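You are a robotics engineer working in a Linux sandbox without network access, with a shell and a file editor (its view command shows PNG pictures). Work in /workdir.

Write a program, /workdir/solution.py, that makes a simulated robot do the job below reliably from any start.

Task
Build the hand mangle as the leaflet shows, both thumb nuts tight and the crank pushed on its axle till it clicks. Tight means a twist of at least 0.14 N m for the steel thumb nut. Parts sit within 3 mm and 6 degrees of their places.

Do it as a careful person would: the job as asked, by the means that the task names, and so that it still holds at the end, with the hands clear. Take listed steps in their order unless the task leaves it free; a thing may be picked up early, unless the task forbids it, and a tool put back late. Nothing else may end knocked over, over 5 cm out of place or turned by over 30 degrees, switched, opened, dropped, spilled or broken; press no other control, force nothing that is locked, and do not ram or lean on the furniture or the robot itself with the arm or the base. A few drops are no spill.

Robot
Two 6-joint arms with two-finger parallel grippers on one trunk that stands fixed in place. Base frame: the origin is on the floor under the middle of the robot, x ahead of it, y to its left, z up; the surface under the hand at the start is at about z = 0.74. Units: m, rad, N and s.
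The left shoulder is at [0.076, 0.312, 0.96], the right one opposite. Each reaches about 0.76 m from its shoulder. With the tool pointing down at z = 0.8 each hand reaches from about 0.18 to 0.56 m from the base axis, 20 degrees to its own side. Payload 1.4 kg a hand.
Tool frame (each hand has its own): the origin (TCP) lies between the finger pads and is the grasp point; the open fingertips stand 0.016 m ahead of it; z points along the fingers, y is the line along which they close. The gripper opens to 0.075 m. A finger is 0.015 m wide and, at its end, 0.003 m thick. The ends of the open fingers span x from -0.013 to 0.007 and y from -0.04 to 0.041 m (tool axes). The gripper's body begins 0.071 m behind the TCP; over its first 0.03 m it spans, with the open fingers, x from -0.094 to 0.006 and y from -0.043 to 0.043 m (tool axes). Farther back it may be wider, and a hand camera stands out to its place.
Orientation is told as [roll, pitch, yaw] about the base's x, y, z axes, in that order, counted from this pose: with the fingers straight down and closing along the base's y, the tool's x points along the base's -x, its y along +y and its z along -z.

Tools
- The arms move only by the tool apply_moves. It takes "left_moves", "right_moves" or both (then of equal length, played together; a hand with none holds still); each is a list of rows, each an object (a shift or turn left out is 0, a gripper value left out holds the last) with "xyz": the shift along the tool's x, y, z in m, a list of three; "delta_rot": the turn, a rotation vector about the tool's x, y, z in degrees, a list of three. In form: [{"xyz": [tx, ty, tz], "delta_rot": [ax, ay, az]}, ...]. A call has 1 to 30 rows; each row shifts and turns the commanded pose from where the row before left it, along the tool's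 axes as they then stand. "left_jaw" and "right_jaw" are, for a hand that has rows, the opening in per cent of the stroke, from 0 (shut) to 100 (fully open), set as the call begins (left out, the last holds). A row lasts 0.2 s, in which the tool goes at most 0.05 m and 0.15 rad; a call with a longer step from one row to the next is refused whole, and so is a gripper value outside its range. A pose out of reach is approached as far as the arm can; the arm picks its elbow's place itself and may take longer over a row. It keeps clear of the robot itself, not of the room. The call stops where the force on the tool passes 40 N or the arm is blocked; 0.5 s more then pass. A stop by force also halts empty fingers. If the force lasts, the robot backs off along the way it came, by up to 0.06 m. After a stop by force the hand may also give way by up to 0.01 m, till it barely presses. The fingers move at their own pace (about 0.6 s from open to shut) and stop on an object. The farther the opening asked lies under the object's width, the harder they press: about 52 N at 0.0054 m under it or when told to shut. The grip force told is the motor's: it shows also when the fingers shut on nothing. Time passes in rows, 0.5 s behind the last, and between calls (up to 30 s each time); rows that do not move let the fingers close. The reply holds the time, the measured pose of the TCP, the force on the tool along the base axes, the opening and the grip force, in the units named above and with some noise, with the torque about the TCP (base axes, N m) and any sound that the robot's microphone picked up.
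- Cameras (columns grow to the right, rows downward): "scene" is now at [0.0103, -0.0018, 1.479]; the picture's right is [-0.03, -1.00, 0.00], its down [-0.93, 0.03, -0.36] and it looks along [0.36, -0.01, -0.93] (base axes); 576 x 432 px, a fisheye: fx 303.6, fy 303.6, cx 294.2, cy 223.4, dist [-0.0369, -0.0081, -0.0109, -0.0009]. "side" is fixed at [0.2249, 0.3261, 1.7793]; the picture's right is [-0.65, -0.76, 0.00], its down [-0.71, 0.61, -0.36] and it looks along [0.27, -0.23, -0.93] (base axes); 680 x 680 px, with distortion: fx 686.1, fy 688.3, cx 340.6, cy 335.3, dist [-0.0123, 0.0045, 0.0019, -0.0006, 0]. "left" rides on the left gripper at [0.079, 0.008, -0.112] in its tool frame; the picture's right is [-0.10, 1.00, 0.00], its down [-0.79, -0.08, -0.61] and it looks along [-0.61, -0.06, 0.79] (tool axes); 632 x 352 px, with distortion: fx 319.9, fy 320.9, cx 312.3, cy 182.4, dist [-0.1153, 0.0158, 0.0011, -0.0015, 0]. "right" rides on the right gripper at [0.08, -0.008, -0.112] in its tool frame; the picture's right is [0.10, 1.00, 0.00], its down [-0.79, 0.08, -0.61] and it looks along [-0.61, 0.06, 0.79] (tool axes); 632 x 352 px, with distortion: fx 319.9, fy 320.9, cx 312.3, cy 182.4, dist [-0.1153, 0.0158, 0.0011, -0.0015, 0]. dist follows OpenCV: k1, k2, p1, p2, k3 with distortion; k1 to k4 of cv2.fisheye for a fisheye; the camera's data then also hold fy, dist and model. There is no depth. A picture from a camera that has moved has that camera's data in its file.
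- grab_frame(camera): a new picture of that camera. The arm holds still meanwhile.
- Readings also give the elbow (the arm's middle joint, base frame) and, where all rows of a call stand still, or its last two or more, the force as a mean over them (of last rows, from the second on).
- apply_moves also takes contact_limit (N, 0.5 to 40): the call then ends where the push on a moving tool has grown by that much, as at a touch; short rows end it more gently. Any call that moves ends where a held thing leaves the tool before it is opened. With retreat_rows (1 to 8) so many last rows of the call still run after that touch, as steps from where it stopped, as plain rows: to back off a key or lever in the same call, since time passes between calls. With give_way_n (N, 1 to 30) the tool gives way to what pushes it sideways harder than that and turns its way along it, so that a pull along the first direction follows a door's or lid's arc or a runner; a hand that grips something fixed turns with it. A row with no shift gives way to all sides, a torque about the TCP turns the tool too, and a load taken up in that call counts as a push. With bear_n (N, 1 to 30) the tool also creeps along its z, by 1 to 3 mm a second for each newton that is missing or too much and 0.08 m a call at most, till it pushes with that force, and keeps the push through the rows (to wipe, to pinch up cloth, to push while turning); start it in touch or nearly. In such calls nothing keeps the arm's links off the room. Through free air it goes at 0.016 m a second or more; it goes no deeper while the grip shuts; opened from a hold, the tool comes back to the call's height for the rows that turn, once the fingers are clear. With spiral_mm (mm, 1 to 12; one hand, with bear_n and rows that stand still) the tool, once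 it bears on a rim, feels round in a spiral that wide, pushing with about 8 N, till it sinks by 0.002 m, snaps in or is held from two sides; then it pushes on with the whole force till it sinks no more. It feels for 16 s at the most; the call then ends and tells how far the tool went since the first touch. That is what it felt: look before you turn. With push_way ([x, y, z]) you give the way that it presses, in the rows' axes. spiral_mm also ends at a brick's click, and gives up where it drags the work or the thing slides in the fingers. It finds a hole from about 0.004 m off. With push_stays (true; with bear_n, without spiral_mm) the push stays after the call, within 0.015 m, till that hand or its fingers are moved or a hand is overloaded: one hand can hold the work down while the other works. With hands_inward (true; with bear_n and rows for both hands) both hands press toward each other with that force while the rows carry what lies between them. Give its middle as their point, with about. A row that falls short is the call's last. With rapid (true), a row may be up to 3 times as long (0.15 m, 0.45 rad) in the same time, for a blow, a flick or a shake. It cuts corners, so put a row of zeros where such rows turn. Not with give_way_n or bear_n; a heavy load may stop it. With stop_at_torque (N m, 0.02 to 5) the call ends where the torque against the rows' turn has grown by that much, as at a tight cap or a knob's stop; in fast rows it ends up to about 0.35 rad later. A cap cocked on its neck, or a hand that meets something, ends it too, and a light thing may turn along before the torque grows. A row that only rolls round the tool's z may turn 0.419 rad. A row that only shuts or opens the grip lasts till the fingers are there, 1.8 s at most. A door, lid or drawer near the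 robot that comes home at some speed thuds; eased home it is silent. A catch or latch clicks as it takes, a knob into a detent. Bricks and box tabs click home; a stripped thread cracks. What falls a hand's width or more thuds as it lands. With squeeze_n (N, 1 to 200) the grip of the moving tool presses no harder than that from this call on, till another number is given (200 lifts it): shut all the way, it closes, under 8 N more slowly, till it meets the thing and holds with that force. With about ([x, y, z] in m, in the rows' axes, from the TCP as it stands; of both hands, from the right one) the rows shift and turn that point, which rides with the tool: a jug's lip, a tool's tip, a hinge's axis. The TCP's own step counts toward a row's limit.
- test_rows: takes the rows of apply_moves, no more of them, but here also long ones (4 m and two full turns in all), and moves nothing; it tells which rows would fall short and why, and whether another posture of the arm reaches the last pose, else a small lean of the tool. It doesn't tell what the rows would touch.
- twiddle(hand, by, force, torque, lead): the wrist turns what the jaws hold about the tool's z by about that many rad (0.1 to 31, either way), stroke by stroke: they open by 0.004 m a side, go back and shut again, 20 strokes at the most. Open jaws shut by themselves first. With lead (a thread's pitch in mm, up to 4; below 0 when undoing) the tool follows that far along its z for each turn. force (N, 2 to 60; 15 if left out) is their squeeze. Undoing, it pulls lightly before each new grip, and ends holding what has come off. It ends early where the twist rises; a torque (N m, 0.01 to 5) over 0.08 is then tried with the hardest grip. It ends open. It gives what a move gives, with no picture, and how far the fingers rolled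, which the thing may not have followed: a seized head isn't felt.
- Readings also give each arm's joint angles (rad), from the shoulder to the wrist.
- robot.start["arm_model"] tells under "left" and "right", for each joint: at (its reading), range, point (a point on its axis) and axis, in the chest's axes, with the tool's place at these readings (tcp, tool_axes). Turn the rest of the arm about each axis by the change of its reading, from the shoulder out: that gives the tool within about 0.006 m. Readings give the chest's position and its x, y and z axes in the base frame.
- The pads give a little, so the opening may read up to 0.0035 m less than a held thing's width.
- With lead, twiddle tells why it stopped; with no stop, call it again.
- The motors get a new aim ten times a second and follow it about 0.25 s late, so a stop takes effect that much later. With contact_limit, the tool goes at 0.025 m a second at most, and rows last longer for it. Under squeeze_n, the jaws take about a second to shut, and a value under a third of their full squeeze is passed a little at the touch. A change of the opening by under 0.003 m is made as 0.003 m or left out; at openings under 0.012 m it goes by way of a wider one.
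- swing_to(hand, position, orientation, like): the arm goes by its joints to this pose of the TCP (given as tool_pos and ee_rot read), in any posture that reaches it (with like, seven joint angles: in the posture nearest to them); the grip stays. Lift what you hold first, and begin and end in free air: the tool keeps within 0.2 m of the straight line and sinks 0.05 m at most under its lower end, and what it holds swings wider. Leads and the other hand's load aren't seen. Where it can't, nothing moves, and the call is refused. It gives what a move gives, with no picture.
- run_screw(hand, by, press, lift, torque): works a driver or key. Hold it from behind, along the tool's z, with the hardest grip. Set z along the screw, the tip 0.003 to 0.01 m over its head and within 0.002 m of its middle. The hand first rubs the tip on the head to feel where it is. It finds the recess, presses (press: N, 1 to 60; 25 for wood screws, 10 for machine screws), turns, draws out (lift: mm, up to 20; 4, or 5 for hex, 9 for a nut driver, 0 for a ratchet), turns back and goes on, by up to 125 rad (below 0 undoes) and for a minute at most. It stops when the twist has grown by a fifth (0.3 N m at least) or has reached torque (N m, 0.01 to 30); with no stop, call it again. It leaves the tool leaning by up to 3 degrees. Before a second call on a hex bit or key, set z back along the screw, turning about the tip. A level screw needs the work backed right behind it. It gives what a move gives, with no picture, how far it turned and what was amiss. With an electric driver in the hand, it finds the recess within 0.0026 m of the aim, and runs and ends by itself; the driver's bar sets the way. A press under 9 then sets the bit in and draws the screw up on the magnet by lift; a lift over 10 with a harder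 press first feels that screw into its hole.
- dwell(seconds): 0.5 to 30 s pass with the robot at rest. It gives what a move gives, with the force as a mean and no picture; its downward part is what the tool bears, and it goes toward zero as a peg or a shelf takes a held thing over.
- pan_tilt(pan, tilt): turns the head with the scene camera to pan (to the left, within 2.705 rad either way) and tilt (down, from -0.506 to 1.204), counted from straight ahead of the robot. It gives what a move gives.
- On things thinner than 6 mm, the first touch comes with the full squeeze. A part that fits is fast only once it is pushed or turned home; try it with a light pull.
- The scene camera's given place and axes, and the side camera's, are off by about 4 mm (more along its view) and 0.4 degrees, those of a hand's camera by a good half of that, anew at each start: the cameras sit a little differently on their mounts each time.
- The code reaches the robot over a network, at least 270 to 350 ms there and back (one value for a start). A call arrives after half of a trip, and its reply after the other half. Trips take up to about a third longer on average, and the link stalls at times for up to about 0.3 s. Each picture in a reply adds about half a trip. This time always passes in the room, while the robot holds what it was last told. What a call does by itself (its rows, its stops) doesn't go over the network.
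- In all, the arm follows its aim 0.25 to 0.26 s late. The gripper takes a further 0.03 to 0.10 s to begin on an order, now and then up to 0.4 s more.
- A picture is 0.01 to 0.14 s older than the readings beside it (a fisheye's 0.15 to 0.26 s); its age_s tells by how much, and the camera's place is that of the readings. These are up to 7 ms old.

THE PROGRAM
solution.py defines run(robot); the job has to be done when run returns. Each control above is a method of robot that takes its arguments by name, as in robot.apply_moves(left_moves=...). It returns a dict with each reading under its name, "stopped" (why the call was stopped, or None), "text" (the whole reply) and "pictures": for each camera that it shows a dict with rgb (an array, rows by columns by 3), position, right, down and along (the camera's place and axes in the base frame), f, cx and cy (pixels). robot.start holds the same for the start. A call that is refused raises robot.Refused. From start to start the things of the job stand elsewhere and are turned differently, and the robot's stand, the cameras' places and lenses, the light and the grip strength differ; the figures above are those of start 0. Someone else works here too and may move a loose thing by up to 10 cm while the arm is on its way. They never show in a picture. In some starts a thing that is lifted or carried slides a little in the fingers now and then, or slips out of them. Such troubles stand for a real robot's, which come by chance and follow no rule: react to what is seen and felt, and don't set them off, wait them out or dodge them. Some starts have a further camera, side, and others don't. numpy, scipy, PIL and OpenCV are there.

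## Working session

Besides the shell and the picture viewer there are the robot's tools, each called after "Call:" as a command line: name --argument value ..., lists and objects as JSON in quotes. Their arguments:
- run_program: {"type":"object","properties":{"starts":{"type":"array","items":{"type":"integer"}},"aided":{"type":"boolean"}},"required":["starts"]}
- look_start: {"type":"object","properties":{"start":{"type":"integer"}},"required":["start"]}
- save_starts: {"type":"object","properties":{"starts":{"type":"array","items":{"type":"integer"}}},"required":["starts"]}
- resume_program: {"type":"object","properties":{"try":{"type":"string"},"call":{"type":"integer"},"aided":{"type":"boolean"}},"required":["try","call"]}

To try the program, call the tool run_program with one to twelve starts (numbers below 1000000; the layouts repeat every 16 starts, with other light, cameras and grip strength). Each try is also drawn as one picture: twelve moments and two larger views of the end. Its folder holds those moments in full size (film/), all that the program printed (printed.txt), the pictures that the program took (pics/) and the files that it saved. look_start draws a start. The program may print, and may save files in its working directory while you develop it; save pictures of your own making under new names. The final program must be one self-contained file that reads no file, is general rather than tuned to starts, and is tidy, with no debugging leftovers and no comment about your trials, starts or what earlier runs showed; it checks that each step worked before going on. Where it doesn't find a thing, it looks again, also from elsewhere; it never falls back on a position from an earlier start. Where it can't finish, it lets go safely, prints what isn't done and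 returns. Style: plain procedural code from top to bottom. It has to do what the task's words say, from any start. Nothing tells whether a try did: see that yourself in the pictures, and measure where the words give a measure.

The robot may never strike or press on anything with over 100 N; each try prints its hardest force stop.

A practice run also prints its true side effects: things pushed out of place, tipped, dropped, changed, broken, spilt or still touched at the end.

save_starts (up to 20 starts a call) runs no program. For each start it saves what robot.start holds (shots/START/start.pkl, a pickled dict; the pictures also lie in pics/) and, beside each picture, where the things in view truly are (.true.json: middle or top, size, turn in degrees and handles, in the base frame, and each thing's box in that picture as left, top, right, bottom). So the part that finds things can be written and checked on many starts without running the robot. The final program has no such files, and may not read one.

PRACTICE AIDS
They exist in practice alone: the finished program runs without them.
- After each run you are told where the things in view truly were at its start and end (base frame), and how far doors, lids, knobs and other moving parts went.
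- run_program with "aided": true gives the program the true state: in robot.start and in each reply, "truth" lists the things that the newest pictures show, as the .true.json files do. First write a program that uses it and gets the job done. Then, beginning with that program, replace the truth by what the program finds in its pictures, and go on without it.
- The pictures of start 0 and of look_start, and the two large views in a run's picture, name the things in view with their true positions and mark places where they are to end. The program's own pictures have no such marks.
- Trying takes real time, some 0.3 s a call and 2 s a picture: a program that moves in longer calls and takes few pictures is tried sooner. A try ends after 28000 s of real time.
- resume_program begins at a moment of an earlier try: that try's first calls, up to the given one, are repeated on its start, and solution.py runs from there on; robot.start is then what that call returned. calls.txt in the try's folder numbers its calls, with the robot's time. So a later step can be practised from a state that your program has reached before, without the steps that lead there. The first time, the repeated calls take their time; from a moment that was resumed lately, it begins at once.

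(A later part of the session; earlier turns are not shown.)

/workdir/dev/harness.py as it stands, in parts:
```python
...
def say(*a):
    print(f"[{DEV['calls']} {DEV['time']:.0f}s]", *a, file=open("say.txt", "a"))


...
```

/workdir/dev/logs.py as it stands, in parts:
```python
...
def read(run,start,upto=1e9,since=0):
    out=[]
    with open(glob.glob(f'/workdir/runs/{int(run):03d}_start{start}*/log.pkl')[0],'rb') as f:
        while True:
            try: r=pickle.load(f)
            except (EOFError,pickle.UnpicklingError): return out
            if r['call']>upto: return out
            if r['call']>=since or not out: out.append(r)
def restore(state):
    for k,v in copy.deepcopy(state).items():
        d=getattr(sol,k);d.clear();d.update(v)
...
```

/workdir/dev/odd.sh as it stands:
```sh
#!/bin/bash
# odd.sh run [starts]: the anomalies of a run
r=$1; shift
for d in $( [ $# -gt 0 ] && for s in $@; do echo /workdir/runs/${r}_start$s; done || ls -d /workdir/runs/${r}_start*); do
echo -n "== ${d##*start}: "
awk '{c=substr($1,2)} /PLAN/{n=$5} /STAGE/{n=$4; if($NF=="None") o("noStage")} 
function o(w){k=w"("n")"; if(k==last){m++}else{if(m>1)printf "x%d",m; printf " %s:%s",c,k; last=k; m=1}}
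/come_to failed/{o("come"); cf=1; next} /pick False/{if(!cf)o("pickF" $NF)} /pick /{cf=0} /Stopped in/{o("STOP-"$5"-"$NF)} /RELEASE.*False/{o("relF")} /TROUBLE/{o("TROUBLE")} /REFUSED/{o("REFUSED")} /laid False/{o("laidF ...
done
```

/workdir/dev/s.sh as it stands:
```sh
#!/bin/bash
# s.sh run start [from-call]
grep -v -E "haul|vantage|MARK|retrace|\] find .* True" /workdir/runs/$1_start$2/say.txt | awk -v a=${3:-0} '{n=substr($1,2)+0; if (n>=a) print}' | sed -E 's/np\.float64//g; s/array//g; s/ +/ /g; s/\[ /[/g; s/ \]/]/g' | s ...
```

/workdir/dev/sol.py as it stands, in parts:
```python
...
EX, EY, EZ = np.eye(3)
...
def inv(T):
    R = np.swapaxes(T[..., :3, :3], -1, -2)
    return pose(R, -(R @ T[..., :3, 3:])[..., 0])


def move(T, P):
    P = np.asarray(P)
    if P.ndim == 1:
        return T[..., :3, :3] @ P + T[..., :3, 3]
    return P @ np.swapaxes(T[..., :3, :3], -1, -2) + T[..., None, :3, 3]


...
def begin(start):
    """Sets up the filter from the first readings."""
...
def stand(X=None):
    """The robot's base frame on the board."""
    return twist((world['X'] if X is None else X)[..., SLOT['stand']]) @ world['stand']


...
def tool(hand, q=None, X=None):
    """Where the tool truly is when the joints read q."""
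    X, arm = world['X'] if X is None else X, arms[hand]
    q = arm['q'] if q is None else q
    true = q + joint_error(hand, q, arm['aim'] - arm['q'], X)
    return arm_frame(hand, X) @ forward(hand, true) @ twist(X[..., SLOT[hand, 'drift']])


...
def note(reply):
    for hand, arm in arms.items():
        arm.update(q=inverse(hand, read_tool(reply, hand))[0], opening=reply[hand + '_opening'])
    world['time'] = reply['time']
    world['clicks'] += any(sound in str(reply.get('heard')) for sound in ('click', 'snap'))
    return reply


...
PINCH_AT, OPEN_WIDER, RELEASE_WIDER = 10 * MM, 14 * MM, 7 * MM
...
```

Call:
run_program --starts '[48,49,50,51,52,53,54,55,56,57,58,59]' --aided true

```text
start 48: the program ran to its end; ended at 2694 s after 978 calls; force stops 0; side effects: none; picture: runs/019_start48/film.png
truly, at the start (base frame, m): drip pan middle [0.595, -0.265, 0.76], turned 0.0 degrees; side frame middle [0.65, 0.265, 0.798], turned 0.0 degrees; lower bearing middle [0.524, 0.233, 0.76], turned 48.0 degrees; upper bearing middle [0.369, 0.231, 0.765], turned -175.0 degrees; rubber buffer middle [0.493, 0.109, 0.759], turned -171.0 degrees; side frame middle [0.575, 0.265, 0.798], turned 0.0 degrees; lower bearing middle [0.348, 0.11, 0.76], turned -114.0 degrees; upper bearing middle [0.441, 0.283, 0.765], turned 85.0 degrees; rubber buffer middle [0.464, -0.029, 0.759], turned 147.0 degrees; lower roller middle [0.53, 0.411, 0.768], turned -90.0 degrees; upper roller middle [0.519, 0.347, 0.768], turned -90.0 degrees; pressure bar middle [0.405, 0.06, 0.766], turned -90.0 degrees; feed apron middle [0.595, -0.185, 0.779], turned 0.0 degrees; steel thumb nut middle [0.384, -0.148, 0.759], turned 179.0 degrees; steel thumb nut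 middle [0.464, -0.326, 0.751], turned -114.0 degrees; mangle crank middle [0.458, -0.17, 0.763], turned -90.0 degrees
truly, at the end (base frame, m): drip pan middle [0.575, 0.066, 0.782], turned 89.0 degrees; side frame middle [0.573, -0.031, 0.82], turned 89.0 degrees; lower bearing middle [0.573, -0.031, 0.804], turned 89.0 degrees; upper bearing middle [0.573, -0.032, 0.865], turned 89.0 degrees; rubber buffer middle [0.576, 0.163, 0.879], turned -150.0 degrees; side frame middle [0.577, 0.163, 0.82], turned -91.0 degrees; lower bearing middle [0.576, 0.163, 0.804], turned 89.0 degrees; upper bearing middle [0.576, 0.163, 0.865], turned 89.0 degrees; rubber buffer middle [0.576, -0.118, 0.815], turned 42.0 degrees; lower roller middle [0.575, 0.066, 0.815], turned 179.0 degrees; upper roller middle [0.575, 0.055, 0.849], turned -1.0 degrees; pressure bar middle [0.386, 0.059, 0.766], turned -91.0 degrees; feed apron middle [0.577, -0.113, 0.779], turned -1.0 degrees; steel thumb nut middle [0.361, -0.149, 0.759], turned 179.0 degrees; steel thumb nut middle [0.43, -0.277, 0.759], turned 107.0 degrees; mangle crank middle [0.435, -0.172, 0.763], turned -91.0 degrees
Not done: putting in the buffer failed; the steps after it are not done.

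start 49: the program ran to its end; ended at 2399 s after 988 calls; force stops 0; side effects: none; picture: runs/019_start49/film.png
truly, at the start (base frame, m): drip pan middle [0.595, -0.365, 0.76], turned 0.0 degrees; side frame middle [0.65, 0.165, 0.798], turned 0.0 degrees; lower bearing middle [0.333, 0.089, 0.756], turned 104.0 degrees; upper bearing middle [0.524, 0.193, 0.765], turned 47.0 degrees; rubber buffer middle [0.428, -0.345, 0.759], turned 119.0 degrees; side frame middle [0.575, 0.165, 0.798], turned 0.0 degrees; lower bearing middle [0.484, 0.047, 0.76], turned -165.0 degrees; upper bearing middle [0.347, -0.155, 0.765], turned -168.0 degrees; rubber buffer middle [0.654, -0.435, 0.748], turned 138.0 degrees; lower roller middle [0.53, 0.311, 0.768], turned -90.0 degrees; upper roller middle [0.519, 0.247, 0.768], turned -90.0 degrees; pressure bar middle [0.405, -0.04, 0.766], turned -90.0 degrees; feed apron middle [0.592, -0.233, 0.779], turned 163.0 degrees; steel thumb nut middle [0.466, -0.399, 0.759], turned -27.0 degrees; steel thumb nut middle [0.428, -0.19, 0.759], turned -26.0 degrees; mangle crank middle [0.458, -0.27, 0.763], turned -90.0 degrees
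truly, at the end (base frame, m): drip pan middle [0.576, -0.029, 0.782], turned 89.0 degrees; side frame middle [0.575, -0.126, 0.82], turned 89.0 degrees; lower bearing middle [0.578, 0.069, 0.804], turned 89.0 degrees; upper bearing middle [0.578, 0.069, 0.865], turned 89.0 degrees; rubber buffer middle [0.575, -0.126, 0.877], turned 53.0 degrees; side frame middle [0.578, 0.069, 0.82], turned -91.0 degrees; lower bearing middle [0.575, -0.126, 0.804], turned -91.0 degrees; rubber buffer middle [0.579, 0.069, 0.879], turned 67.0 degrees; lower roller middle [0.577, -0.027, 0.815], turned 179.0 degrees; upper roller middle [0.576, -0.038, 0.849], turned -1.0 degrees; pressure bar middle [0.577, -0.029, 0.893], turned -91.0 degrees; feed apron middle [0.522, -0.029, 0.801], turned -91.0 degrees; steel thumb nut middle [0.558, -0.126, 0.909], turned 73.0 degrees; steel thumb nut middle [0.595, 0.068, 0.909], turned 42.0 degrees; mangle crank middle [0.575, -0.179, 0.819], turned -1.0 degrees; yellow t-shirt middle [0.617, -0.646, 0.766], its own corners (two of the hem, then the upper outer ends) [[0.635, -0.654, 0.741], [0.601, -0.596, 0.741], [0.579, -0.559, 0.745], [0.683, -0.719, 0.741]], the middle of its top edge [0.616, -0.531, 0.741], 24% lying open
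The mangle is built.

start 50: the program ran to its end; ended at 2458 s after 963 calls; force stops 0; side effects: none; picture: runs/019_start50/film.png
truly, at the start (base frame, m): drip pan middle [0.689, -0.38, 0.76], turned -26.0 degrees; side frame middle [0.65, 0.165, 0.798], turned 0.0 degrees; lower bearing middle [0.334, 0.143, 0.755], turned -99.0 degrees; upper bearing middle [0.329, -0.043, 0.758], turned 8.0 degrees; rubber buffer middle [0.477, 0.081, 0.759], turned -118.0 degrees; side frame middle [0.575, 0.165, 0.798], turned 0.0 degrees; lower bearing middle [0.355, 0.223, 0.76], turned -58.0 degrees; upper bearing middle [0.332, -0.092, 0.759], turned 53.0 degrees; rubber buffer middle [0.536, -0.414, 0.759], turned -135.0 degrees; lower roller middle [0.53, 0.311, 0.768], turned -90.0 degrees; upper roller middle [0.519, 0.247, 0.768], turned -90.0 degrees; pressure bar middle [0.405, -0.04, 0.766], turned -90.0 degrees; feed apron middle [0.595, -0.285, 0.779], turned 0.0 degrees; steel thumb nut middle [0.405, -0.342, 0.759], turned 61.0 degrees; steel thumb nut middle [0.328, -0.31, 0.752], turned 94.0 degrees; mangle crank middle [0.458, -0.27, 0.763], turned -90.0 degrees
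truly, at the end (base frame, m): drip pan middle [0.581, -0.031, 0.782], turned 89.0 degrees; side frame middle [0.58, -0.127, 0.82], turned 90.0 degrees; lower bearing middle [0.58, -0.127, 0.804], turned 90.0 degrees; upper bearing middle [0.581, 0.068, 0.865], turned 90.0 degrees; rubber buffer middle [0.582, 0.068, 0.877], turned -51.0 degrees; side frame middle [0.581, 0.068, 0.82], turned -90.0 degrees; lower bearing middle [0.582, 0.068, 0.804], turned 90.0 degrees; upper bearing middle [0.58, -0.127, 0.865], turned 90.0 degrees; rubber buffer middle [0.581, -0.126, 0.877], turned 132.0 degrees; lower roller middle [0.581, -0.03, 0.815], turned 180.0 degrees; upper roller middle [0.58, -0.039, 0.849], turned 0.0 degrees; pressure bar middle [0.581, -0.029, 0.892], turned -90.0 degrees; feed apron middle [0.526, -0.03, 0.801], turned 90.0 degrees; steel thumb nut middle [0.599, 0.067, 0.909], turned 178.0 degrees; steel thumb nut middle [0.563, -0.126, 0.909], turned 8.0 degrees; mangle crank middle [0.58, -0.18, 0.819], turned 0.0 degrees
The mangle is built.

start 51: the program ran to its end; ended at 2130 s after 889 calls; force stops 0; side effects: none; picture: runs/019_start51/film.png
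truly, at the start (base frame, m): drip pan middle [0.511, -0.351, 0.76], turned 99.0 degrees; side frame middle [0.6, 0.215, 0.798], turned 0.0 degrees; lower bearing middle [0.485, 0.204, 0.76], turned 82.0 degrees; upper bearing middle [0.422, 0.239, 0.765], turned -62.0 degrees; rubber buffer middle [0.296, 0.078, 0.759], turned 68.0 degrees; side frame middle [0.525, 0.215, 0.798], turned 0.0 degrees; lower bearing middle [0.312, 0.323, 0.76], turned -64.0 degrees; upper bearing middle [0.438, 0.067, 0.765], turned -130.0 degrees; rubber buffer middle [0.266, -0.149, 0.748], turned 68.0 degrees; lower roller middle [0.48, 0.361, 0.768], turned -90.0 degrees; upper roller middle [0.469, 0.297, 0.768], turned -90.0 degrees; pressure bar middle [0.355, 0.01, 0.766], turned -90.0 degrees; feed apron middle [0.642, -0.292, 0.779], turned 41.0 degrees; steel thumb nut middle [0.391, -0.349, 0.759], turned 50.0 degrees; steel thumb nut middle [0.47, -0.156, 0.759], turned -5.0 degrees; mangle crank middle [0.408, -0.22, 0.763], turned -90.0 degrees
truly, at the end (base frame, m): drip pan middle [0.53, 0.019, 0.782], turned -91.0 degrees; side frame middle [0.529, -0.077, 0.82], turned 89.0 degrees; lower bearing middle [0.529, -0.077, 0.804], turned 89.0 degrees; upper bearing middle [0.531, 0.118, 0.865], turned -91.0 degrees; rubber buffer middle [0.53, 0.118, 0.878], turned 78.0 degrees; side frame middle [0.531, 0.118, 0.82], turned -91.0 degrees; lower bearing middle [0.531, 0.118, 0.804], turned -91.0 degrees; upper bearing middle [0.529, -0.077, 0.865], turned -91.0 degrees; rubber buffer middle [0.529, -0.077, 0.878], turned 39.0 degrees; lower roller middle [0.53, 0.019, 0.815], turned 179.0 degrees; upper roller middle [0.531, 0.01, 0.849], turned 0.0 degrees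; pressure bar middle [0.531, 0.021, 0.893], turned -90.0 degrees; feed apron middle [0.475, 0.02, 0.801], turned 89.0 degrees; steel thumb nut middle [0.512, -0.077, 0.909], turned -14.0 degrees; steel thumb nut middle [0.549, 0.117, 0.909], turned -4.0 degrees; mangle crank middle [0.531, -0.13, 0.819], turned 0.0 degrees
The mangle is built.

start 52: the program ran to its end; ended at 2159 s after 908 calls; force stops 0; side effects: none; picture: runs/019_start52/film.png
truly, at the start (base frame, m): drip pan middle [0.631, -0.392, 0.76], turned -172.0 degrees; side frame middle [0.6, 0.165, 0.798], turned 0.0 degrees; lower bearing middle [0.284, 0.057, 0.755], turned 144.0 degrees; upper bearing middle [0.313, 0.237, 0.765], turned 82.0 degrees; rubber buffer middle [0.428, -0.126, 0.759], turned 101.0 degrees; side frame middle [0.525, 0.165, 0.798], turned 0.0 degrees; lower bearing middle [0.426, 0.042, 0.76], turned 31.0 degrees; upper bearing middle [0.445, 0.198, 0.765], turned -170.0 degrees; rubber buffer middle [0.43, -0.429, 0.748], turned -16.0 degrees; lower roller middle [0.48, 0.311, 0.768], turned -90.0 degrees; upper roller middle [0.469, 0.247, 0.768], turned -90.0 degrees; pressure bar middle [0.355, -0.04, 0.766], turned -90.0 degrees; feed apron middle [0.624, -0.266, 0.779], turned 89.0 degrees; steel thumb nut middle [0.492, -0.188, 0.759], turned 94.0 degrees; steel thumb nut middle [0.297, -0.197, 0.759], turned 129.0 degrees; mangle crank middle [0.408, -0.27, 0.763], turned -90.0 degrees
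truly, at the end (base frame, m): drip pan middle [0.526, -0.029, 0.782], turned -90.0 degrees; side frame middle [0.527, -0.123, 0.82], turned 91.0 degrees; lower bearing middle [0.528, -0.123, 0.804], turned -90.0 degrees; upper bearing middle [0.526, 0.071, 0.865], turned 90.0 degrees; rubber buffer middle [0.526, 0.071, 0.879], turned 158.0 degrees; side frame middle [0.526, 0.071, 0.82], turned -90.0 degrees; lower bearing middle [0.526, 0.071, 0.804], turned 90.0 degrees; rubber buffer middle [0.526, -0.123, 0.878], turned -68.0 degrees; lower roller middle [0.527, -0.027, 0.815], turned -180.0 degrees; upper roller middle [0.526, -0.036, 0.849], turned 0.0 degrees; pressure bar middle [0.528, -0.026, 0.893], turned -90.0 degrees; feed apron middle [0.472, -0.028, 0.801], turned 90.0 degrees; steel thumb nut middle [0.544, 0.07, 0.909], turned 153.0 degrees; steel thumb nut middle [0.51, -0.124, 0.909], turned 158.0 degrees; mangle crank middle [0.528, -0.177, 0.819], turned 1.0 degrees; yellow t-shirt middle [0.567, -0.646, 0.766], its own corners (two of the hem, then the upper outer ends) [[0.585, -0.654, 0.741], [0.551, -0.596, 0.741], [0.529, -0.559, 0.745], [0.633, -0.719, 0.741]], the middle of its top edge [0.566, -0.531, 0.741], 24% lying open
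The mangle is built.

start 53: the program ran to its end; ended at 2893 s after 1177 calls; force stops 0; side effects: none; picture: runs/019_start53/film.png
truly, at the start (base frame, m): drip pan middle [0.607, -0.343, 0.76], turned 1.0 degrees; side frame middle [0.6, 0.215, 0.798], turned 0.0 degrees; lower bearing middle [0.393, 0.151, 0.76], turned 9.0 degrees; upper bearing middle [0.368, 0.224, 0.765], turned -7.0 degrees; rubber buffer middle [0.275, -0.304, 0.748], turned 91.0 degrees; side frame middle [0.525, 0.215, 0.798], turned 0.0 degrees; lower bearing middle [0.297, 0.051, 0.76], turned 176.0 degrees; upper bearing middle [0.27, 0.237, 0.754], turned 26.0 degrees; rubber buffer middle [0.377, -0.302, 0.759], turned 47.0 degrees; lower roller middle [0.48, 0.361, 0.768], turned -90.0 degrees; upper roller middle [0.469, 0.297, 0.768], turned -90.0 degrees; pressure bar middle [0.355, 0.01, 0.766], turned -90.0 degrees; feed apron middle [0.545, -0.235, 0.779], turned 0.0 degrees; steel thumb nut middle [0.284, -0.104, 0.751], turned -155.0 degrees; steel thumb nut middle [0.279, -0.167, 0.752], turned -88.0 degrees; mangle crank middle [0.408, -0.22, 0.763], turned -90.0 degrees
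truly, at the end (base frame, m): drip pan middle [0.535, 0.016, 0.782], turned 90.0 degrees; side frame middle [0.535, -0.079, 0.82], turned 90.0 degrees; lower bearing middle [0.536, 0.116, 0.804], turned -90.0 degrees; upper bearing middle [0.537, 0.116, 0.865], turned 90.0 degrees; rubber buffer middle [0.537, 0.116, 0.877], turned -84.0 degrees; side frame middle [0.536, 0.115, 0.82], turned -90.0 degrees; lower bearing middle [0.535, -0.079, 0.804], turned 90.0 degrees; upper bearing middle [0.536, -0.079, 0.865], turned 90.0 degrees; rubber buffer middle [0.535, -0.079, 0.877], turned 86.0 degrees; lower roller middle [0.535, 0.018, 0.815], turned 180.0 degrees; upper roller middle [0.536, 0.008, 0.849], turned 0.0 degrees; pressure bar middle [0.537, 0.018, 0.892], turned -90.0 degrees; feed apron middle [0.481, 0.019, 0.801], turned 90.0 degrees; steel thumb nut middle [0.554, 0.115, 0.909], turned -73.0 degrees; steel thumb nut middle [0.518, -0.079, 0.909], turned 129.0 degrees; mangle crank middle [0.536, -0.132, 0.819], turned 0.0 degrees
The mangle is built.

start 54: the program ran to its end; ended at 2672 s after 1040 calls; force stops 0; side effects: none; picture: runs/019_start54/film.png
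truly, at the start (base frame, m): drip pan middle [0.642, -0.454, 0.76], turned -147.0 degrees; side frame middle [0.65, 0.115, 0.798], turned 0.0 degrees; lower bearing middle [0.473, -0.173, 0.76], turned -164.0 degrees; upper bearing middle [0.507, 0.137, 0.765], turned -89.0 degrees; rubber buffer middle [0.333, -0.316, 0.748], turned 129.0 degrees; side frame middle [0.575, 0.115, 0.798], turned 0.0 degrees; lower bearing middle [0.347, -0.033, 0.76], turned -88.0 degrees; upper bearing middle [0.464, -0.043, 0.765], turned 18.0 degrees; rubber buffer middle [0.517, -0.384, 0.759], turned -29.0 degrees; lower roller middle [0.53, 0.261, 0.768], turned -90.0 degrees; upper roller middle [0.519, 0.197, 0.768], turned -90.0 degrees; pressure bar middle [0.405, -0.09, 0.766], turned -90.0 degrees; feed apron middle [0.587, -0.29, 0.779], turned -9.0 degrees; steel thumb nut middle [0.407, -0.48, 0.752], turned 180.0 degrees; steel thumb nut middle [0.456, -0.451, 0.759], turned 175.0 degrees; mangle crank middle [0.458, -0.32, 0.763], turned -90.0 degrees
truly, at the end (base frame, m): drip pan middle [0.58, -0.077, 0.782], turned -90.0 degrees; side frame middle [0.58, -0.174, 0.82], turned 90.0 degrees; lower bearing middle [0.581, 0.022, 0.804], turned -90.0 degrees; upper bearing middle [0.58, 0.022, 0.865], turned -90.0 degrees; rubber buffer middle [0.581, 0.022, 0.877], turned -46.0 degrees; side frame middle [0.581, 0.021, 0.82], turned -90.0 degrees; lower bearing middle [0.58, -0.173, 0.804], turned -90.0 degrees; upper bearing middle [0.58, -0.174, 0.865], turned -90.0 degrees; rubber buffer middle [0.581, -0.174, 0.878], turned -31.0 degrees; lower roller middle [0.581, -0.074, 0.815], turned 180.0 degrees; upper roller middle [0.58, -0.086, 0.849], turned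 0.0 degrees; pressure bar middle [0.581, -0.076, 0.893], turned -90.0 degrees; feed apron middle [0.525, -0.077, 0.801], turned 90.0 degrees; steel thumb nut middle [0.598, 0.021, 0.909], turned 88.0 degrees; steel thumb nut middle [0.563, -0.173, 0.909], turned -57.0 degrees; mangle crank middle [0.58, -0.226, 0.819], turned 0.0 degrees
The mangle is built.

start 55: the program ran to its end; ended at 2306 s after 905 calls; force stops 0; side effects: none; picture: runs/019_start55/film.png
truly, at the start (base frame, m): drip pan middle [0.545, -0.315, 0.76], turned 0.0 degrees; side frame middle [0.6, 0.215, 0.798], turned 0.0 degrees; lower bearing middle [0.415, 0.108, 0.76], turned -150.0 degrees; upper bearing middle [0.413, 0.063, 0.765], turned 91.0 degrees; rubber buffer middle [0.395, -0.128, 0.759], turned -1.0 degrees; side frame middle [0.525, 0.215, 0.798], turned 0.0 degrees; lower bearing middle [0.348, 0.195, 0.76], turned 12.0 degrees; upper bearing middle [0.298, -0.038, 0.765], turned -26.0 degrees; rubber buffer middle [0.341, -0.251, 0.759], turned 14.0 degrees; lower roller middle [0.48, 0.361, 0.768], turned -90.0 degrees; upper roller middle [0.469, 0.297, 0.768], turned -90.0 degrees; pressure bar middle [0.355, 0.01, 0.766], turned -90.0 degrees; feed apron middle [0.545, -0.235, 0.779], turned 0.0 degrees; steel thumb nut middle [0.381, -0.358, 0.759], turned 159.0 degrees; steel thumb nut middle [0.48, -0.183, 0.759], turned -69.0 degrees; mangle crank middle [0.408, -0.22, 0.763], turned -90.0 degrees
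truly, at the end (base frame, m): drip pan middle [0.525, 0.018, 0.782], turned 89.0 degrees; side frame middle [0.524, -0.077, 0.82], turned 89.0 degrees; lower bearing middle [0.524, -0.077, 0.804], turned 89.0 degrees; upper bearing middle [0.527, 0.118, 0.865], turned 89.0 degrees; side frame middle [0.527, 0.117, 0.82], turned -91.0 degrees; lower bearing middle [0.527, 0.117, 0.804], turned -91.0 degrees; upper bearing middle [0.523, -0.077, 0.865], turned -91.0 degrees; rubber buffer middle [0.523, -0.077, 0.877], turned -57.0 degrees; lower roller middle [0.526, 0.021, 0.815], turned 179.0 degrees; upper roller middle [0.525, 0.01, 0.849], turned -1.0 degrees; pressure bar middle [0.525, 0.02, 0.893], turned -91.0 degrees; feed apron middle [0.471, 0.02, 0.801], turned -91.0 degrees; steel thumb nut middle [0.507, -0.077, 0.909], turned 52.0 degrees; steel thumb nut middle [0.544, 0.116, 0.909], turned -69.0 degrees; mangle crank middle [0.523, -0.13, 0.819], turned 0.0 degrees; yellow t-shirt middle [0.567, -0.596, 0.766], its own corners (two of the hem, then the upper outer ends) [[0.585, -0.604, 0.741], [0.551, -0.546, 0.741], [0.529, -0.509, 0.745], [0.633, -0.669, 0.741]], the middle of its top edge [0.566, -0.481, 0.741], 24% lying open
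The mangle is built.

start 56: the program ran to its end; ended at 2667 s after 1097 calls; force stops 0; side effects: none; picture: runs/019_start56/film.png
truly, at the start (base frame, m): drip pan middle [0.556, -0.294, 0.76], turned -158.0 degrees; side frame middle [0.65, 0.265, 0.798], turned 0.0 degrees; lower bearing middle [0.348, 0.099, 0.76], turned 134.0 degrees; upper bearing middle [0.406, 0.241, 0.765], turned -85.0 degrees; rubber buffer middle [0.455, -0.025, 0.759], turned 176.0 degrees; side frame middle [0.575, 0.265, 0.798], turned 0.0 degrees; lower bearing middle [0.325, 0.222, 0.749], turned 100.0 degrees; upper bearing middle [0.332, 0.332, 0.759], turned -124.0 degrees; rubber buffer middle [0.352, -0.211, 0.759], turned -77.0 degrees; lower roller middle [0.53, 0.411, 0.768], turned -90.0 degrees; upper roller middle [0.519, 0.347, 0.768], turned -90.0 degrees; pressure bar middle [0.405, 0.06, 0.766], turned -90.0 degrees; feed apron middle [0.624, -0.125, 0.779], turned -23.0 degrees; steel thumb nut middle [0.329, 0.008, 0.748], turned -70.0 degrees; steel thumb nut middle [0.415, -0.274, 0.759], turned -76.0 degrees; mangle crank middle [0.458, -0.17, 0.763], turned -90.0 degrees
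truly, at the end (base frame, m): drip pan middle [0.588, 0.069, 0.782], turned -91.0 degrees; side frame middle [0.587, -0.028, 0.82], turned 89.0 degrees; lower bearing middle [0.589, 0.167, 0.804], turned 89.0 degrees; upper bearing middle [0.587, -0.028, 0.865], turned -91.0 degrees; rubber buffer middle [0.588, 0.167, 0.879], turned -158.0 degrees; side frame middle [0.589, 0.166, 0.82], turned -90.0 degrees; lower bearing middle [0.587, -0.028, 0.804], turned -91.0 degrees; upper bearing middle [0.589, 0.167, 0.865], turned -91.0 degrees; rubber buffer middle [0.586, -0.028, 0.879], turned -122.0 degrees; lower roller middle [0.588, 0.069, 0.815], turned 179.0 degrees; upper roller middle [0.589, 0.059, 0.849], turned -1.0 degrees; pressure bar middle [0.588, 0.07, 0.894], turned -90.0 degrees; feed apron middle [0.533, 0.07, 0.801], turned -90.0 degrees; steel thumb nut middle [0.606, 0.166, 0.909], turned 62.0 degrees; steel thumb nut middle [0.57, -0.028, 0.909], turned -50.0 degrees; mangle crank middle [0.588, -0.081, 0.819], turned 0.0 degrees
The mangle is built.

start 57: the program ran to its end; ended at 2475 s after 1018 calls; force stops 0; side effects: none; picture: runs/019_start57/film.png
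truly, at the start (base frame, m): drip pan middle [0.514, -0.315, 0.76], turned -4.0 degrees; side frame middle [0.6, 0.215, 0.798], turned 0.0 degrees; lower bearing middle [0.31, 0.305, 0.76], turned -108.0 degrees; upper bearing middle [0.286, 0.18, 0.759], turned -90.0 degrees; rubber buffer middle [0.429, 0.055, 0.759], turned 114.0 degrees; side frame middle [0.525, 0.215, 0.798], turned 0.0 degrees; lower bearing middle [0.484, 0.209, 0.76], turned -121.0 degrees; upper bearing middle [0.296, 0.255, 0.765], turned -160.0 degrees; rubber buffer middle [0.279, -0.097, 0.748], turned -115.0 degrees; lower roller middle [0.48, 0.361, 0.768], turned -90.0 degrees; upper roller middle [0.469, 0.297, 0.768], turned -90.0 degrees; pressure bar middle [0.355, 0.01, 0.766], turned -90.0 degrees; feed apron middle [0.545, -0.235, 0.779], turned 0.0 degrees; steel thumb nut middle [0.433, -0.081, 0.759], turned -38.0 degrees; steel thumb nut middle [0.279, -0.352, 0.748], turned 99.0 degrees; mangle crank middle [0.408, -0.22, 0.763], turned -90.0 degrees
truly, at the end (base frame, m): drip pan middle [0.527, 0.018, 0.782], turned 89.0 degrees; side frame middle [0.525, -0.079, 0.82], turned 89.0 degrees; lower bearing middle [0.528, 0.116, 0.804], turned -91.0 degrees; upper bearing middle [0.525, -0.079, 0.865], turned -91.0 degrees; rubber buffer middle [0.524, -0.079, 0.879], turned 58.0 degrees; side frame middle [0.528, 0.116, 0.82], turned -91.0 degrees; lower bearing middle [0.525, -0.079, 0.804], turned -91.0 degrees; upper bearing middle [0.528, 0.116, 0.865], turned -91.0 degrees; rubber buffer middle [0.527, 0.116, 0.877], turned 41.0 degrees; lower roller middle [0.527, 0.019, 0.815], turned 179.0 degrees; upper roller middle [0.527, 0.009, 0.849], turned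 -1.0 degrees; pressure bar middle [0.527, 0.018, 0.893], turned -91.0 degrees; feed apron middle [0.472, 0.019, 0.801], turned 89.0 degrees; steel thumb nut middle [0.547, 0.115, 0.909], turned 25.0 degrees; steel thumb nut middle [0.508, -0.078, 0.909], turned 134.0 degrees; mangle crank middle [0.526, -0.132, 0.819], turned 0.0 degrees
The mangle is built.

start 58: the program ran to its end; ended at 2961 s after 1178 calls; force stops 0; side effects: none; picture: runs/019_start58/film.png
truly, at the start (base frame, m): drip pan middle [0.565, -0.347, 0.76], turned 35.0 degrees; side frame middle [0.6, 0.215, 0.798], turned 0.0 degrees; lower bearing middle [0.435, -0.007, 0.76], turned 6.0 degrees; upper bearing middle [0.301, 0.137, 0.765], turned 3.0 degrees; rubber buffer middle [0.28, -0.071, 0.749], turned 97.0 degrees; side frame middle [0.525, 0.215, 0.798], turned 0.0 degrees; lower bearing middle [0.31, 0.328, 0.76], turned 13.0 degrees; upper bearing middle [0.299, -0.145, 0.765], turned 6.0 degrees; rubber buffer middle [0.275, 0.049, 0.748], turned 142.0 degrees; lower roller middle [0.48, 0.361, 0.768], turned -90.0 degrees; upper roller middle [0.469, 0.297, 0.768], turned -90.0 degrees; pressure bar middle [0.355, 0.01, 0.766], turned -90.0 degrees; feed apron middle [0.545, -0.235, 0.779], turned 0.0 degrees; steel thumb nut middle [0.282, -0.266, 0.751], turned 52.0 degrees; steel thumb nut middle [0.394, -0.329, 0.759], turned 18.0 degrees; mangle crank middle [0.408, -0.22, 0.763], turned -90.0 degrees
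truly, at the end (base frame, m): drip pan middle [0.525, 0.017, 0.782], turned 89.0 degrees; side frame middle [0.525, -0.078, 0.82], turned 89.0 degrees; lower bearing middle [0.524, -0.078, 0.804], turned -91.0 degrees; rubber buffer middle [0.525, -0.078, 0.878], turned 142.0 degrees; side frame middle [0.527, 0.116, 0.82], turned -91.0 degrees; lower bearing middle [0.526, 0.116, 0.804], turned -91.0 degrees; upper bearing middle [0.526, 0.117, 0.865], turned 89.0 degrees; rubber buffer middle [0.525, 0.116, 0.879], turned -59.0 degrees; lower roller middle [0.525, 0.02, 0.815], turned 179.0 degrees; upper roller middle [0.526, 0.009, 0.849], turned 0.0 degrees; pressure bar middle [0.526, 0.019, 0.893], turned -90.0 degrees; feed apron middle [0.471, 0.019, 0.801], turned 89.0 degrees; steel thumb nut middle [0.545, 0.116, 0.909], turned -87.0 degrees; steel thumb nut middle [0.508, -0.078, 0.909], turned 126.0 degrees; mangle crank middle [0.526, -0.132, 0.819], turned 1.0 degrees; yellow t-shirt middle [0.567, -0.596, 0.766], its own corners (two of the hem, then the upper outer ends) [[0.585, -0.604, 0.741], [0.551, -0.546, 0.741], [0.529, -0.509, 0.745], [0.633, -0.669, 0.741]], the middle of its top edge [0.566, -0.481, 0.741], 24% lying open
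The mangle is built.

start 59: the program ran to its end; ended at 1703 s after 575 calls; force stops 0; side effects: none; picture: runs/019_start59/film.png
truly, at the start (base frame, m): drip pan middle [0.548, -0.405, 0.76], turned -76.0 degrees; side frame middle [0.6, 0.165, 0.798], turned 0.0 degrees; lower bearing middle [0.483, 0.182, 0.76], turned 18.0 degrees; upper bearing middle [0.276, 0.143, 0.758], turned -133.0 degrees; rubber buffer middle [0.404, -0.359, 0.759], turned -2.0 degrees; side frame middle [0.525, 0.165, 0.798], turned 0.0 degrees; lower bearing middle [0.279, 0.007, 0.749], turned 6.0 degrees; upper bearing middle [0.437, 0.002, 0.765], turned -131.0 degrees; rubber buffer middle [0.284, -0.125, 0.748], turned -145.0 degrees; lower roller middle [0.48, 0.311, 0.768], turned -90.0 degrees; upper roller middle [0.469, 0.247, 0.768], turned -90.0 degrees; pressure bar middle [0.355, -0.04, 0.766], turned -90.0 degrees; feed apron middle [0.545, -0.285, 0.779], turned 0.0 degrees; steel thumb nut middle [0.281, -0.323, 0.751], turned 100.0 degrees; steel thumb nut middle [0.41, -0.151, 0.759], turned 166.0 degrees; mangle crank middle [0.408, -0.27, 0.763], turned -90.0 degrees
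truly, at the end (base frame, m): drip pan middle [0.538, -0.376, 0.76], turned 0.0 degrees; side frame middle [0.6, 0.165, 0.798], turned 0.0 degrees; lower bearing middle [0.483, 0.182, 0.76], turned 18.0 degrees; upper bearing middle [0.344, 0.137, 0.765], turned 120.0 degrees; rubber buffer middle [0.404, -0.359, 0.759], turned -2.0 degrees; side frame middle [0.525, 0.165, 0.798], turned 0.0 degrees; lower bearing middle [0.179, -0.03, 0.059], turned -40.0 degrees; upper bearing middle [0.437, 0.002, 0.765], turned -131.0 degrees; rubber buffer middle [0.391, 0.18, 0.759], turned 123.0 degrees; lower roller middle [0.48, 0.311, 0.768], turned -90.0 degrees; upper roller middle [0.469, 0.247, 0.768], turned -90.0 degrees; pressure bar middle [0.355, -0.04, 0.766], turned -90.0 degrees; feed apron middle [0.547, -0.21, 0.779], turned 0.0 degrees; steel thumb nut middle [0.362, -0.345, 0.759], turned 145.0 degrees; steel thumb nut middle [0.41, -0.151, 0.759], turned 166.0 degrees; mangle crank middle [0.408, -0.27, 0.763], turned -90.0 degrees
Not done: not all parts were found.
```

```bash
cd /workdir; dev/odd.sh 019; cd dev; timeout 500 python3 t_end.py 19 49 50 51 52 53 54 55 56 57 58 2>&1 | cut -c1-260
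```

```text
== 48:  510:!line_up-one(buffer_2) 612:findF(buffer_2)x3 835:!find-course(buffer_2) 939:findF(buffer_2) end 2694s]
== 49:  193:!pick-one(frame_1) 202:come(frame_1) 634:!wind-one(nut_1) 695:lined6(nut_2) end 2398s]
== 50:  71:noStage(pan) end 2458s]
== 51:  225:!come_to-back(lB1)x2 435:!try_step-one(buffer_1) 618:lined5(nut_2) end 2130s]
== 52:  597:!wind-one(nut_1) end 2159s]
== 53:  132:come(nut_2) 149:come(buffer_1) 219:!line_up-reach(pan) 227:!lay_down-down(pan) 396:!try_step-one(lB2) 522:!try_step-one(uB2) 692:!try_step-in(uB1) 738:lined9(uB1) 766:!come_to-course(buffer_2) 836:come(nut_1)x2 end 2893s]
== 54:  266:!line_up-reach(frame_2) 285:!pick-one(frame_2) 294:come(frame_2) 565:lined4(uB1) 669:come(nut_1) end 2672s]
== 55:  end 2306s]
== 56:  559:!try_step-one(uB1) 1003:relF(crank) 1006:come(crank) end 2667s]
== 57:  80:!lay_down-down(uB2) 694:lined5(nut_1) end 2475s]
== 58:  135:!lay_down-down(buffer_1) 171:!lay_down-down(buffer_2)x4 266:come(buffer_1) 646:!line_up-back(buffer_1) 845:lined7(nut_2) 898:lined3(nut_1) end 2961s]
== 59:  90:!lay_down-one(lB2) 191:findF(lB2) 198:!lay_down-one(nut_2) 297:noStage(nut_2) 306:!pick-one(buffer_1) 343:!lay_down-down(buffer_1) 473:findF(buffer_1)x2 end 1702s]
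49 upper_roller [-1.  2. -0.] t90 | upper_bearing1 [-0.  1. -1.] t3 | upper_bearing-1 [ 0. -0. -0.] t3 | buffer1 [1. 1. 1.] t3 | buffer-1 [ 0. -0. -1.] t3 | bar [1. 1. 0.] t3 | crank [ 1. -2. -0.] t90
50 pan [ 1. -1.  0.] t0 | upper_roller [ 0.  2. -0.] t90 | buffer1 [ 1.  1. -1.] t2 | crank [ 1. -2. -0.] t90
51 upper_roller [ 1.  2. -0.] t90 | upper_bearing1 [-1.  1. -0.] t3 | buffer-1 [ 0. -0.  0.] t180 | crank [ 3. -3. -0.] t90
52 pan [-0. -3.  0.] t0 | upper_roller [-1.  2. -0.] t90 | bar [ 2. -0.  1.] t1 | crank [ 0. -3. -0.] t90
53 pan [-1. -3.  0.] t0 | upper_roller [-0.  2. -0.] t90 | crank [ 2. -3. -0.] t90
54 pan [-1. -2.  0.] t0 | upper_roller [-0.  2. -0.] t90 | buffer1 [-1.  1.  0.] t3 | buffer-1 [ 0. -0.  0.] t3 | bar [-1.  0.  0.] t3 | crank [ 1. -3. -0.] t90
55 upper_roller [-0.  2. -0.] t90 | crank [ 1. -4. -0.] t90
56 upper_roller [ 1.  2. -0.] t90 | upper_bearing1 [-0.  1. -0.] t3 | upper_bearing-1 [-0. -0. -0.] t3 | buffer1 [-1.  1.  1.] t0 | crank [ 1. -3. -0.] t90
57 upper_roller [ 0.  2. -0.] t90 | upper_bearing1 [-0.  1. -0.] t3 | buffer1 [-1.  1. -1.] t3 | buffer-1 [-1.  0.  1.] t3 | bar [ 1. -1.  0.] t3 | crank [ 2. -3. -0.] t90
58 pan [ 0. -2.  0.] t0 | upper_bearing1 [-0.  0. -0.] t3 | buffer1 [-1.  0.  1.] t179 | crank [ 2. -3. -0.] t90
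```

```bash
cd /workdir; dev/s.sh 019 59 | head -40; echo; dev/s.sh 019 48 560 | head -50
```

```text
[35 98s] STAGE pan [3.7 -375.3 7.4] up [0. 0. 1.] ('right', 6.2, ([-8., -346., 0.]), ([0., 0., 1.]), 10, 10)
[43 142s] pick True o 55.1
[51 158s] laid [-8.8 -345.6 9.] true [-7. -346. 9.] yaw 0.0 tilt 0 e [-1.8 0.4 -0.]
[51 158s] STAGE apron [0.4 -254.7 27.6] up [0. 0. 1.] ('right', 6.9, ([4., -178., 0.]), ([0., 0., 1.]), 30, 30)
[58 185s] pick True o 39.3
[67 199s] laid [2.7 -180.2 27.8] true [2. -180. 28.] yaw 0.0 tilt 0 e [0.7 -0.2 -0.2]
[67 199s] STAGE upper_bearing_2 [-268.8 172.7 7.2] up [0. 0.5 0.9] ('left', 6.6, ([-200., 166., 0.]), ([0., 0., 1.]), 9, 20)
[75 227s] pick True o 24.7
[83 242s] laid [-201.6 168. 13.8] true [-201. 167. 14.] yaw 120.0 tilt 0 e [-0.6 1. -0.2]
[83 242s] STAGE lower_bearing_2 [-266. 37. -1.7] up [0. -0. 1.] ('left', 6.0, ([-136., 102., 0.]), ([0., 0., 1.]), 10, 10)
[89 260s] pick True o 25.2
[90 262s] HEARD thud
[90 262s] STOPPED apply_moves stopped in row 5 (left hand): the held thing left the tool
[90 262s] Stopped in lay_down stopped in row 5 (left hand): the held thing left the tool
[91 264s] freed
[191 564s] find lower_bearing_2 False False None
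[191 564s] STAGE nut_2 [-263.3 -293.4 -0.1] up [0.2 0.7 0.7] ('right', 6.3, ([-197. , -340.8, 4.2]), ([-0.7, 0. , 0.7]), 15, 15)
[197 582s] pick True o 23.4
[198 585s] STOPPED apply_moves stopped in row 13 (right hand): the held thing left the tool
[198 585s] Stopped in lay_down stopped in row 13 (right hand): the held thing left the tool
[199 587s] freed
[297 911s] STAGE nut_2 [117.9 -89.7 -2.9] up [-0. 0. 1.] None
[297 911s] STAGE buffer_1 [-260.9 -95.7 -2.9] up [-0. 0. 1.] ('left', 6.4, ([-136., 166., 0.]), ([0., 0., 1.]), 1, 0)
[306 946s] STOPPED apply_moves stopped in row 7 (left hand): the held thing left the tool
[306 946s] Stopped in pick stopped in row 7 (left hand): the held thing left the tool
[307 948s] freed
[315 968s] STAGE buffer_1 [-277.2 -147.7 -1.2] up [0.7 -0.7 -0.2] ('right', 5.9, ([-206.9, -350. , 10.1]), ([-1., 0., 0.]), 10, 0)
[321 988s] pick True o 14.6
[329 1005s] laid [-198.8 -349.3 10.1] true [-198. -349. 9.] yaw -78.0 tilt 98 e [-0.8 -0.3 1.1]
[329 1005s] STAGE buffer_1 [-198.8 -349.3 10.1] up [-1. -0. -0.] ('right', 5.6, ([-104., 166., 0.]), ([0., 0., 1.]), 20, 50)
[338 1034s] pick True o 15.3
[343 1048s] Stopped in lay_down does not come down
[345 1051s] putting buffer_1 [-140. 140.9 10.1] [-1. 0. 0.]
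[353 1068s] laid [-135.7 136.8 9.8] true [-136. 137. 9.] yaw 53.0 tilt 98 e [0.3 -0.2 0.8]
[353 1068s] freed
[353 1068s] STAGE buffer_1 [-135.7 136.8 9.8] up [-1. 0. 0.] ('left', 6.0, ([-136., 198., 0.]), ([0., 0., 1.]), 19, 50)
[361 1097s] pick True o 16.4
[370 1115s] laid [-153.9 210. 8.1] true [-154. 210. 8.] yaw 123.0 tilt 180 e [0.1 0. 0.1]
[473 1397s] find lower_bearing_2 False False None

[612 1525s] find buffer_2 False False None
[615 1533s] fell in buffer_2 False None
[713 1868s] find buffer_2 False False None
[716 1876s] fell in buffer_2 False None
[811 2197s] find buffer_2 False False None
[816 2207s] checked below 10 10
[818 2210s] fell in buffer_2 False None
[835 2277s] Stopped in find off course
[839 2284s] freed
[842 2289s] fell in buffer_2 False None
[939 2609s] find buffer_2 False False None
[975 2684s] DRAG True 14.070043234835547 [577.8 66.3 749.6 -0. -0. -17.6] [576.1 65.7 751.]
```

```bash
cd /workdir/dev; cat > t_slip.py <<'E'
"""slips: where was the part, and where did it land? t_slip.py run starts"""
import sys,re,logs,sol
from sol import *
np.set_printoptions(precision=0,suppress=True,linewidth=200)
run=sys.argv[1]
for s in sys.argv[2:]:
    lines=open(f'/workdir/runs/{int(run):03d}_start{s}/say.txt').read().split('\n')
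    for i,line in enumerate(lines):
        if 'STOPPED' in line and 'left the tool' in line:
            c=int(line[1:].split()[0]);hand=re.search(r'\((\w+) hand',line)[1];L=logs.read(run,s,c+25,c-25);begin(L[0]['reply'])
            st=[r for r in L if r['kind'] in('picture','mark') and r['call']<=c][-1];logs.restore(st['state'])
            name=[re.search(r'(PLAN \d+|STAGE) (\w+)',l)[2] for l in lines[:i] if re.search(r'PLAN|STAGE',l)][-1]
            path=[]
            for r in L:
                if r['kind']=='move' and c-2<=r['call']<=c: note(r['reply']);path.append(move(tool(hand),PINCH_AT*EZ)*1e3)
            land=next((l for l in lines[i:] if re.search('find '+name+' |fell in '+name+' True',l)),'')
            print(s,c,name,line.split('row')[1][:3],'/',len(list([r for r in L if r['call']==c and r['kind']=='move'][0]['rows'].values())[0]),*path,'dragged' if inv(stand())[0,3]<.47 else '','->',re.sub(r' +',' ',land.split(name)[-1])[:75],flush=True)
E
timeout 550 python3 t_slip.py 19 48 49 51 52 53 54 56 59; timeout 300 python3 t_slip.py 18 32 34 39 44 45; grep -h "rubbed" ../runs/019_start*/say.txt | cut -c1-80
```

```text
48 510 buffer_2  11 / 11 [  -5. -100.  164.] [-11. -93. 167.] dragged ->  False False None
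49 193 frame_1  6  / 6 [-19. 178.  83.] [-19. 178.  83.] [-18. 180. 119.] dragged ->  True [-19.7 193. 46.6] true [-18.1 191.1 47. ] yaw -6.0 tilt 0 est-true [-
49 634 nut_1  11 / 16 [ 21.  96. 171.] [ 21.  96. 171.] [ 30. 112. 172.] dragged ->  True true [ 18.1 95.3 164. ] yaw 22.0 tilt 0 est-true [-0.6 0.9 0.2]
51 435 buffer_1  6  / 12 [-201.  168.   11.] [-197.  169.   50.] [-113.  130.  134.] dragged ->  True [-176.4 156.8 8.6] true [-175.3 156.4 8. ] yaw 1.0 tilt 0 est-true [-
52 597 nut_1  10 / 15 [ 22.  96. 171.] [ 22.  96. 171.] [ 35. 109. 167.] dragged ->  True true [ 16.8 98.2 164. ] yaw 148.0 tilt 0 est-true [ 0.6 -1. -0.1]
53 396 lower_bearing_2  6  / 20 [-105. -345.   13.] [-104. -345.   48.] [ -41. -276.  148.] dragged ->  True [ -67.3 -339.4 9.9] true [ -65. -338.7 9. ] yaw -27.0 tilt 180 est-tr
53 522 upper_bearing_2  5  / 17 [-176.  209.   18.] [-175.  208.   54.] [-137.  198.  112.] dragged ->  True [-156.5 204.6 14.2] true [-157.3 204.6 14. ] yaw -4.0 tilt 0 est-true
54 285 frame_2  6  / 6 [-117. -157.   80.] [-116. -157.   79.] [-111. -152.  118.] dragged ->  True [-117.1 -155. 47. ] true [-116.4 -155.1 47. ] yaw 13.0 tilt 0 est-tru
56 559 upper_bearing_1  5  / 18 [-173.  201.   17.] [-168.  200.   55.] [-124.  174.  150.] dragged ->  True [-148.9 204.4 14.2] true [-151. 205.4 14. ] yaw -141.0 tilt 0 est-tru
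56 928 nut_2  22 / 30 [-20. -94. 165.] [-20. -95. 165.] [ -1. -93. 167.] dragged -> 
59 90 lower_bearing_2  5  / 10 [-277.   34.   -1.] [-278.   33.   34.] [-208.   69.   74.]  ->  False False None
59 198 nut_2  13 / 13 [-267. -295.    2.] [-266. -297.   40.] [-201. -347.   48.]  ->  True [117.9 -89.7 -2.9] true [-135. -121. 8.] yaw 166.0 tilt 0 est-true [2
59 306 buffer_1  7  / 7 [-261.  -96.    5.] [-258. -101.    5.] [-258. -102.   42.]  ->  True [-277.2 -147.7 -1.2] true [-277. -147. -2.] yaw 83.0 tilt 82 est-true
32 652 nut_1  8  / 23 [  24. -187.    9.] [  23. -186.   41.] [ -49. -173.  149.] dragged ->  True [ -35.8 -225.7 8.7] true [ -33.4 -228.2 8. ] yaw -151.0 tilt 180 est-
32 669 nut_1  5  / 30 [ -33. -226.   10.] [ -34. -228.   45.] [ -62. -233.  151.] dragged ->  True [ -59.5 -197.3 10.9] true [ -61.2 -197.5 11. ] yaw -131.0 tilt 45 est
34 245 pan  6  / 6 [  2. -68.  42.] [  3. -68.  42.] [  4. -68.  82.] dragged ->  True [ 4.9 -9.1 31.8] true [ 2.9 -8.8 36. ] yaw 84.0 tilt 5 est-true [ 2. 
39 43 apron  1  / 10 [-173.  223.   79.] [-172.  222.   81.]  ->  True [-139.6 200.5 12.4] true [-140. 200. 13.] yaw -37.0 tilt 72 est-true 
39 198 frame_1  6  / 6 [-18. 178.  69.] [-19. 178.  69.] [-18. 179. 106.] dragged ->  True [-19.9 189. 46.7] true [-22.1 190. 47. ] yaw -6.0 tilt 0 est-true [ 2
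39 1028 frame_1  5  / 6 [  59. -317.   82.] [  59. -317.   82.] [  67. -316.  130.] dragged ->  True [ 44.3 -322.6 47.4] true [ 46.6 -320.5 47. ] yaw -83.0 tilt 0 est-tru
44 730 nut_2  12 / 15 [ -24. -102.  166.] [ -24. -102.  166.] [ -13. -119.  169.] dragged ->  False False None
45 648 nut_1  8  / 17 [-173. -123.    8.] [-169. -123.   44.] [-124.  -53.  175.] dragged ->  True [-213.8 -119.6 8. ] true [-213.7 -119.1 8. ] yaw 164.0 tilt 180 est-t
45 664 nut_1  23 / 24 [-217. -120.    8.] [-213. -117.   43.] [  54. -351.   50.] dragged ->  True [ 57.2 -347.6 14.5] true [ 55.6 -347.2 15. ] yaw 163.0 tilt 117 est-t
[161 403s]  rubbed in -2.4 [-0.  -5.3 -2.4] 5.5
[180 438s]  rubbed in -3.3 [-1.1 -2.6 -3.3] 3.0
[261 718s]  rubbed in -2.0 [-0.1 -0.6 -2. ] 0.7
[143 358s]  rubbed in -3.2 [-1.1 -2.  -3.2] 2.4
[160 384s]  rubbed in -1.4 [-0.6  0.7 -1.4] 0.9
[285 749s]  rubbed in -2.5 [-1.2 -1.4 -2.5] 1.9
[212 601s]  rubbed in -4.0 [-1.5 -4.5 -4. ] 4.9
[166 414s]  rubbed in -2.6 [-1.4 -3.4 -2.6] 3.7
[190 464s]  rubbed in 8.3 [0.4 1.9 8.3] 2.0
[216 519s]  rubbed in -1.5 [-0.7 -1.7 -1.5] 1.9
[202 495s]  rubbed in -3.7 [-0.4 -0.  -3.7] 0.5
[348 929s]  rubbed in -3.7 [-1.4 -2.2 -3.7] 2.7
```

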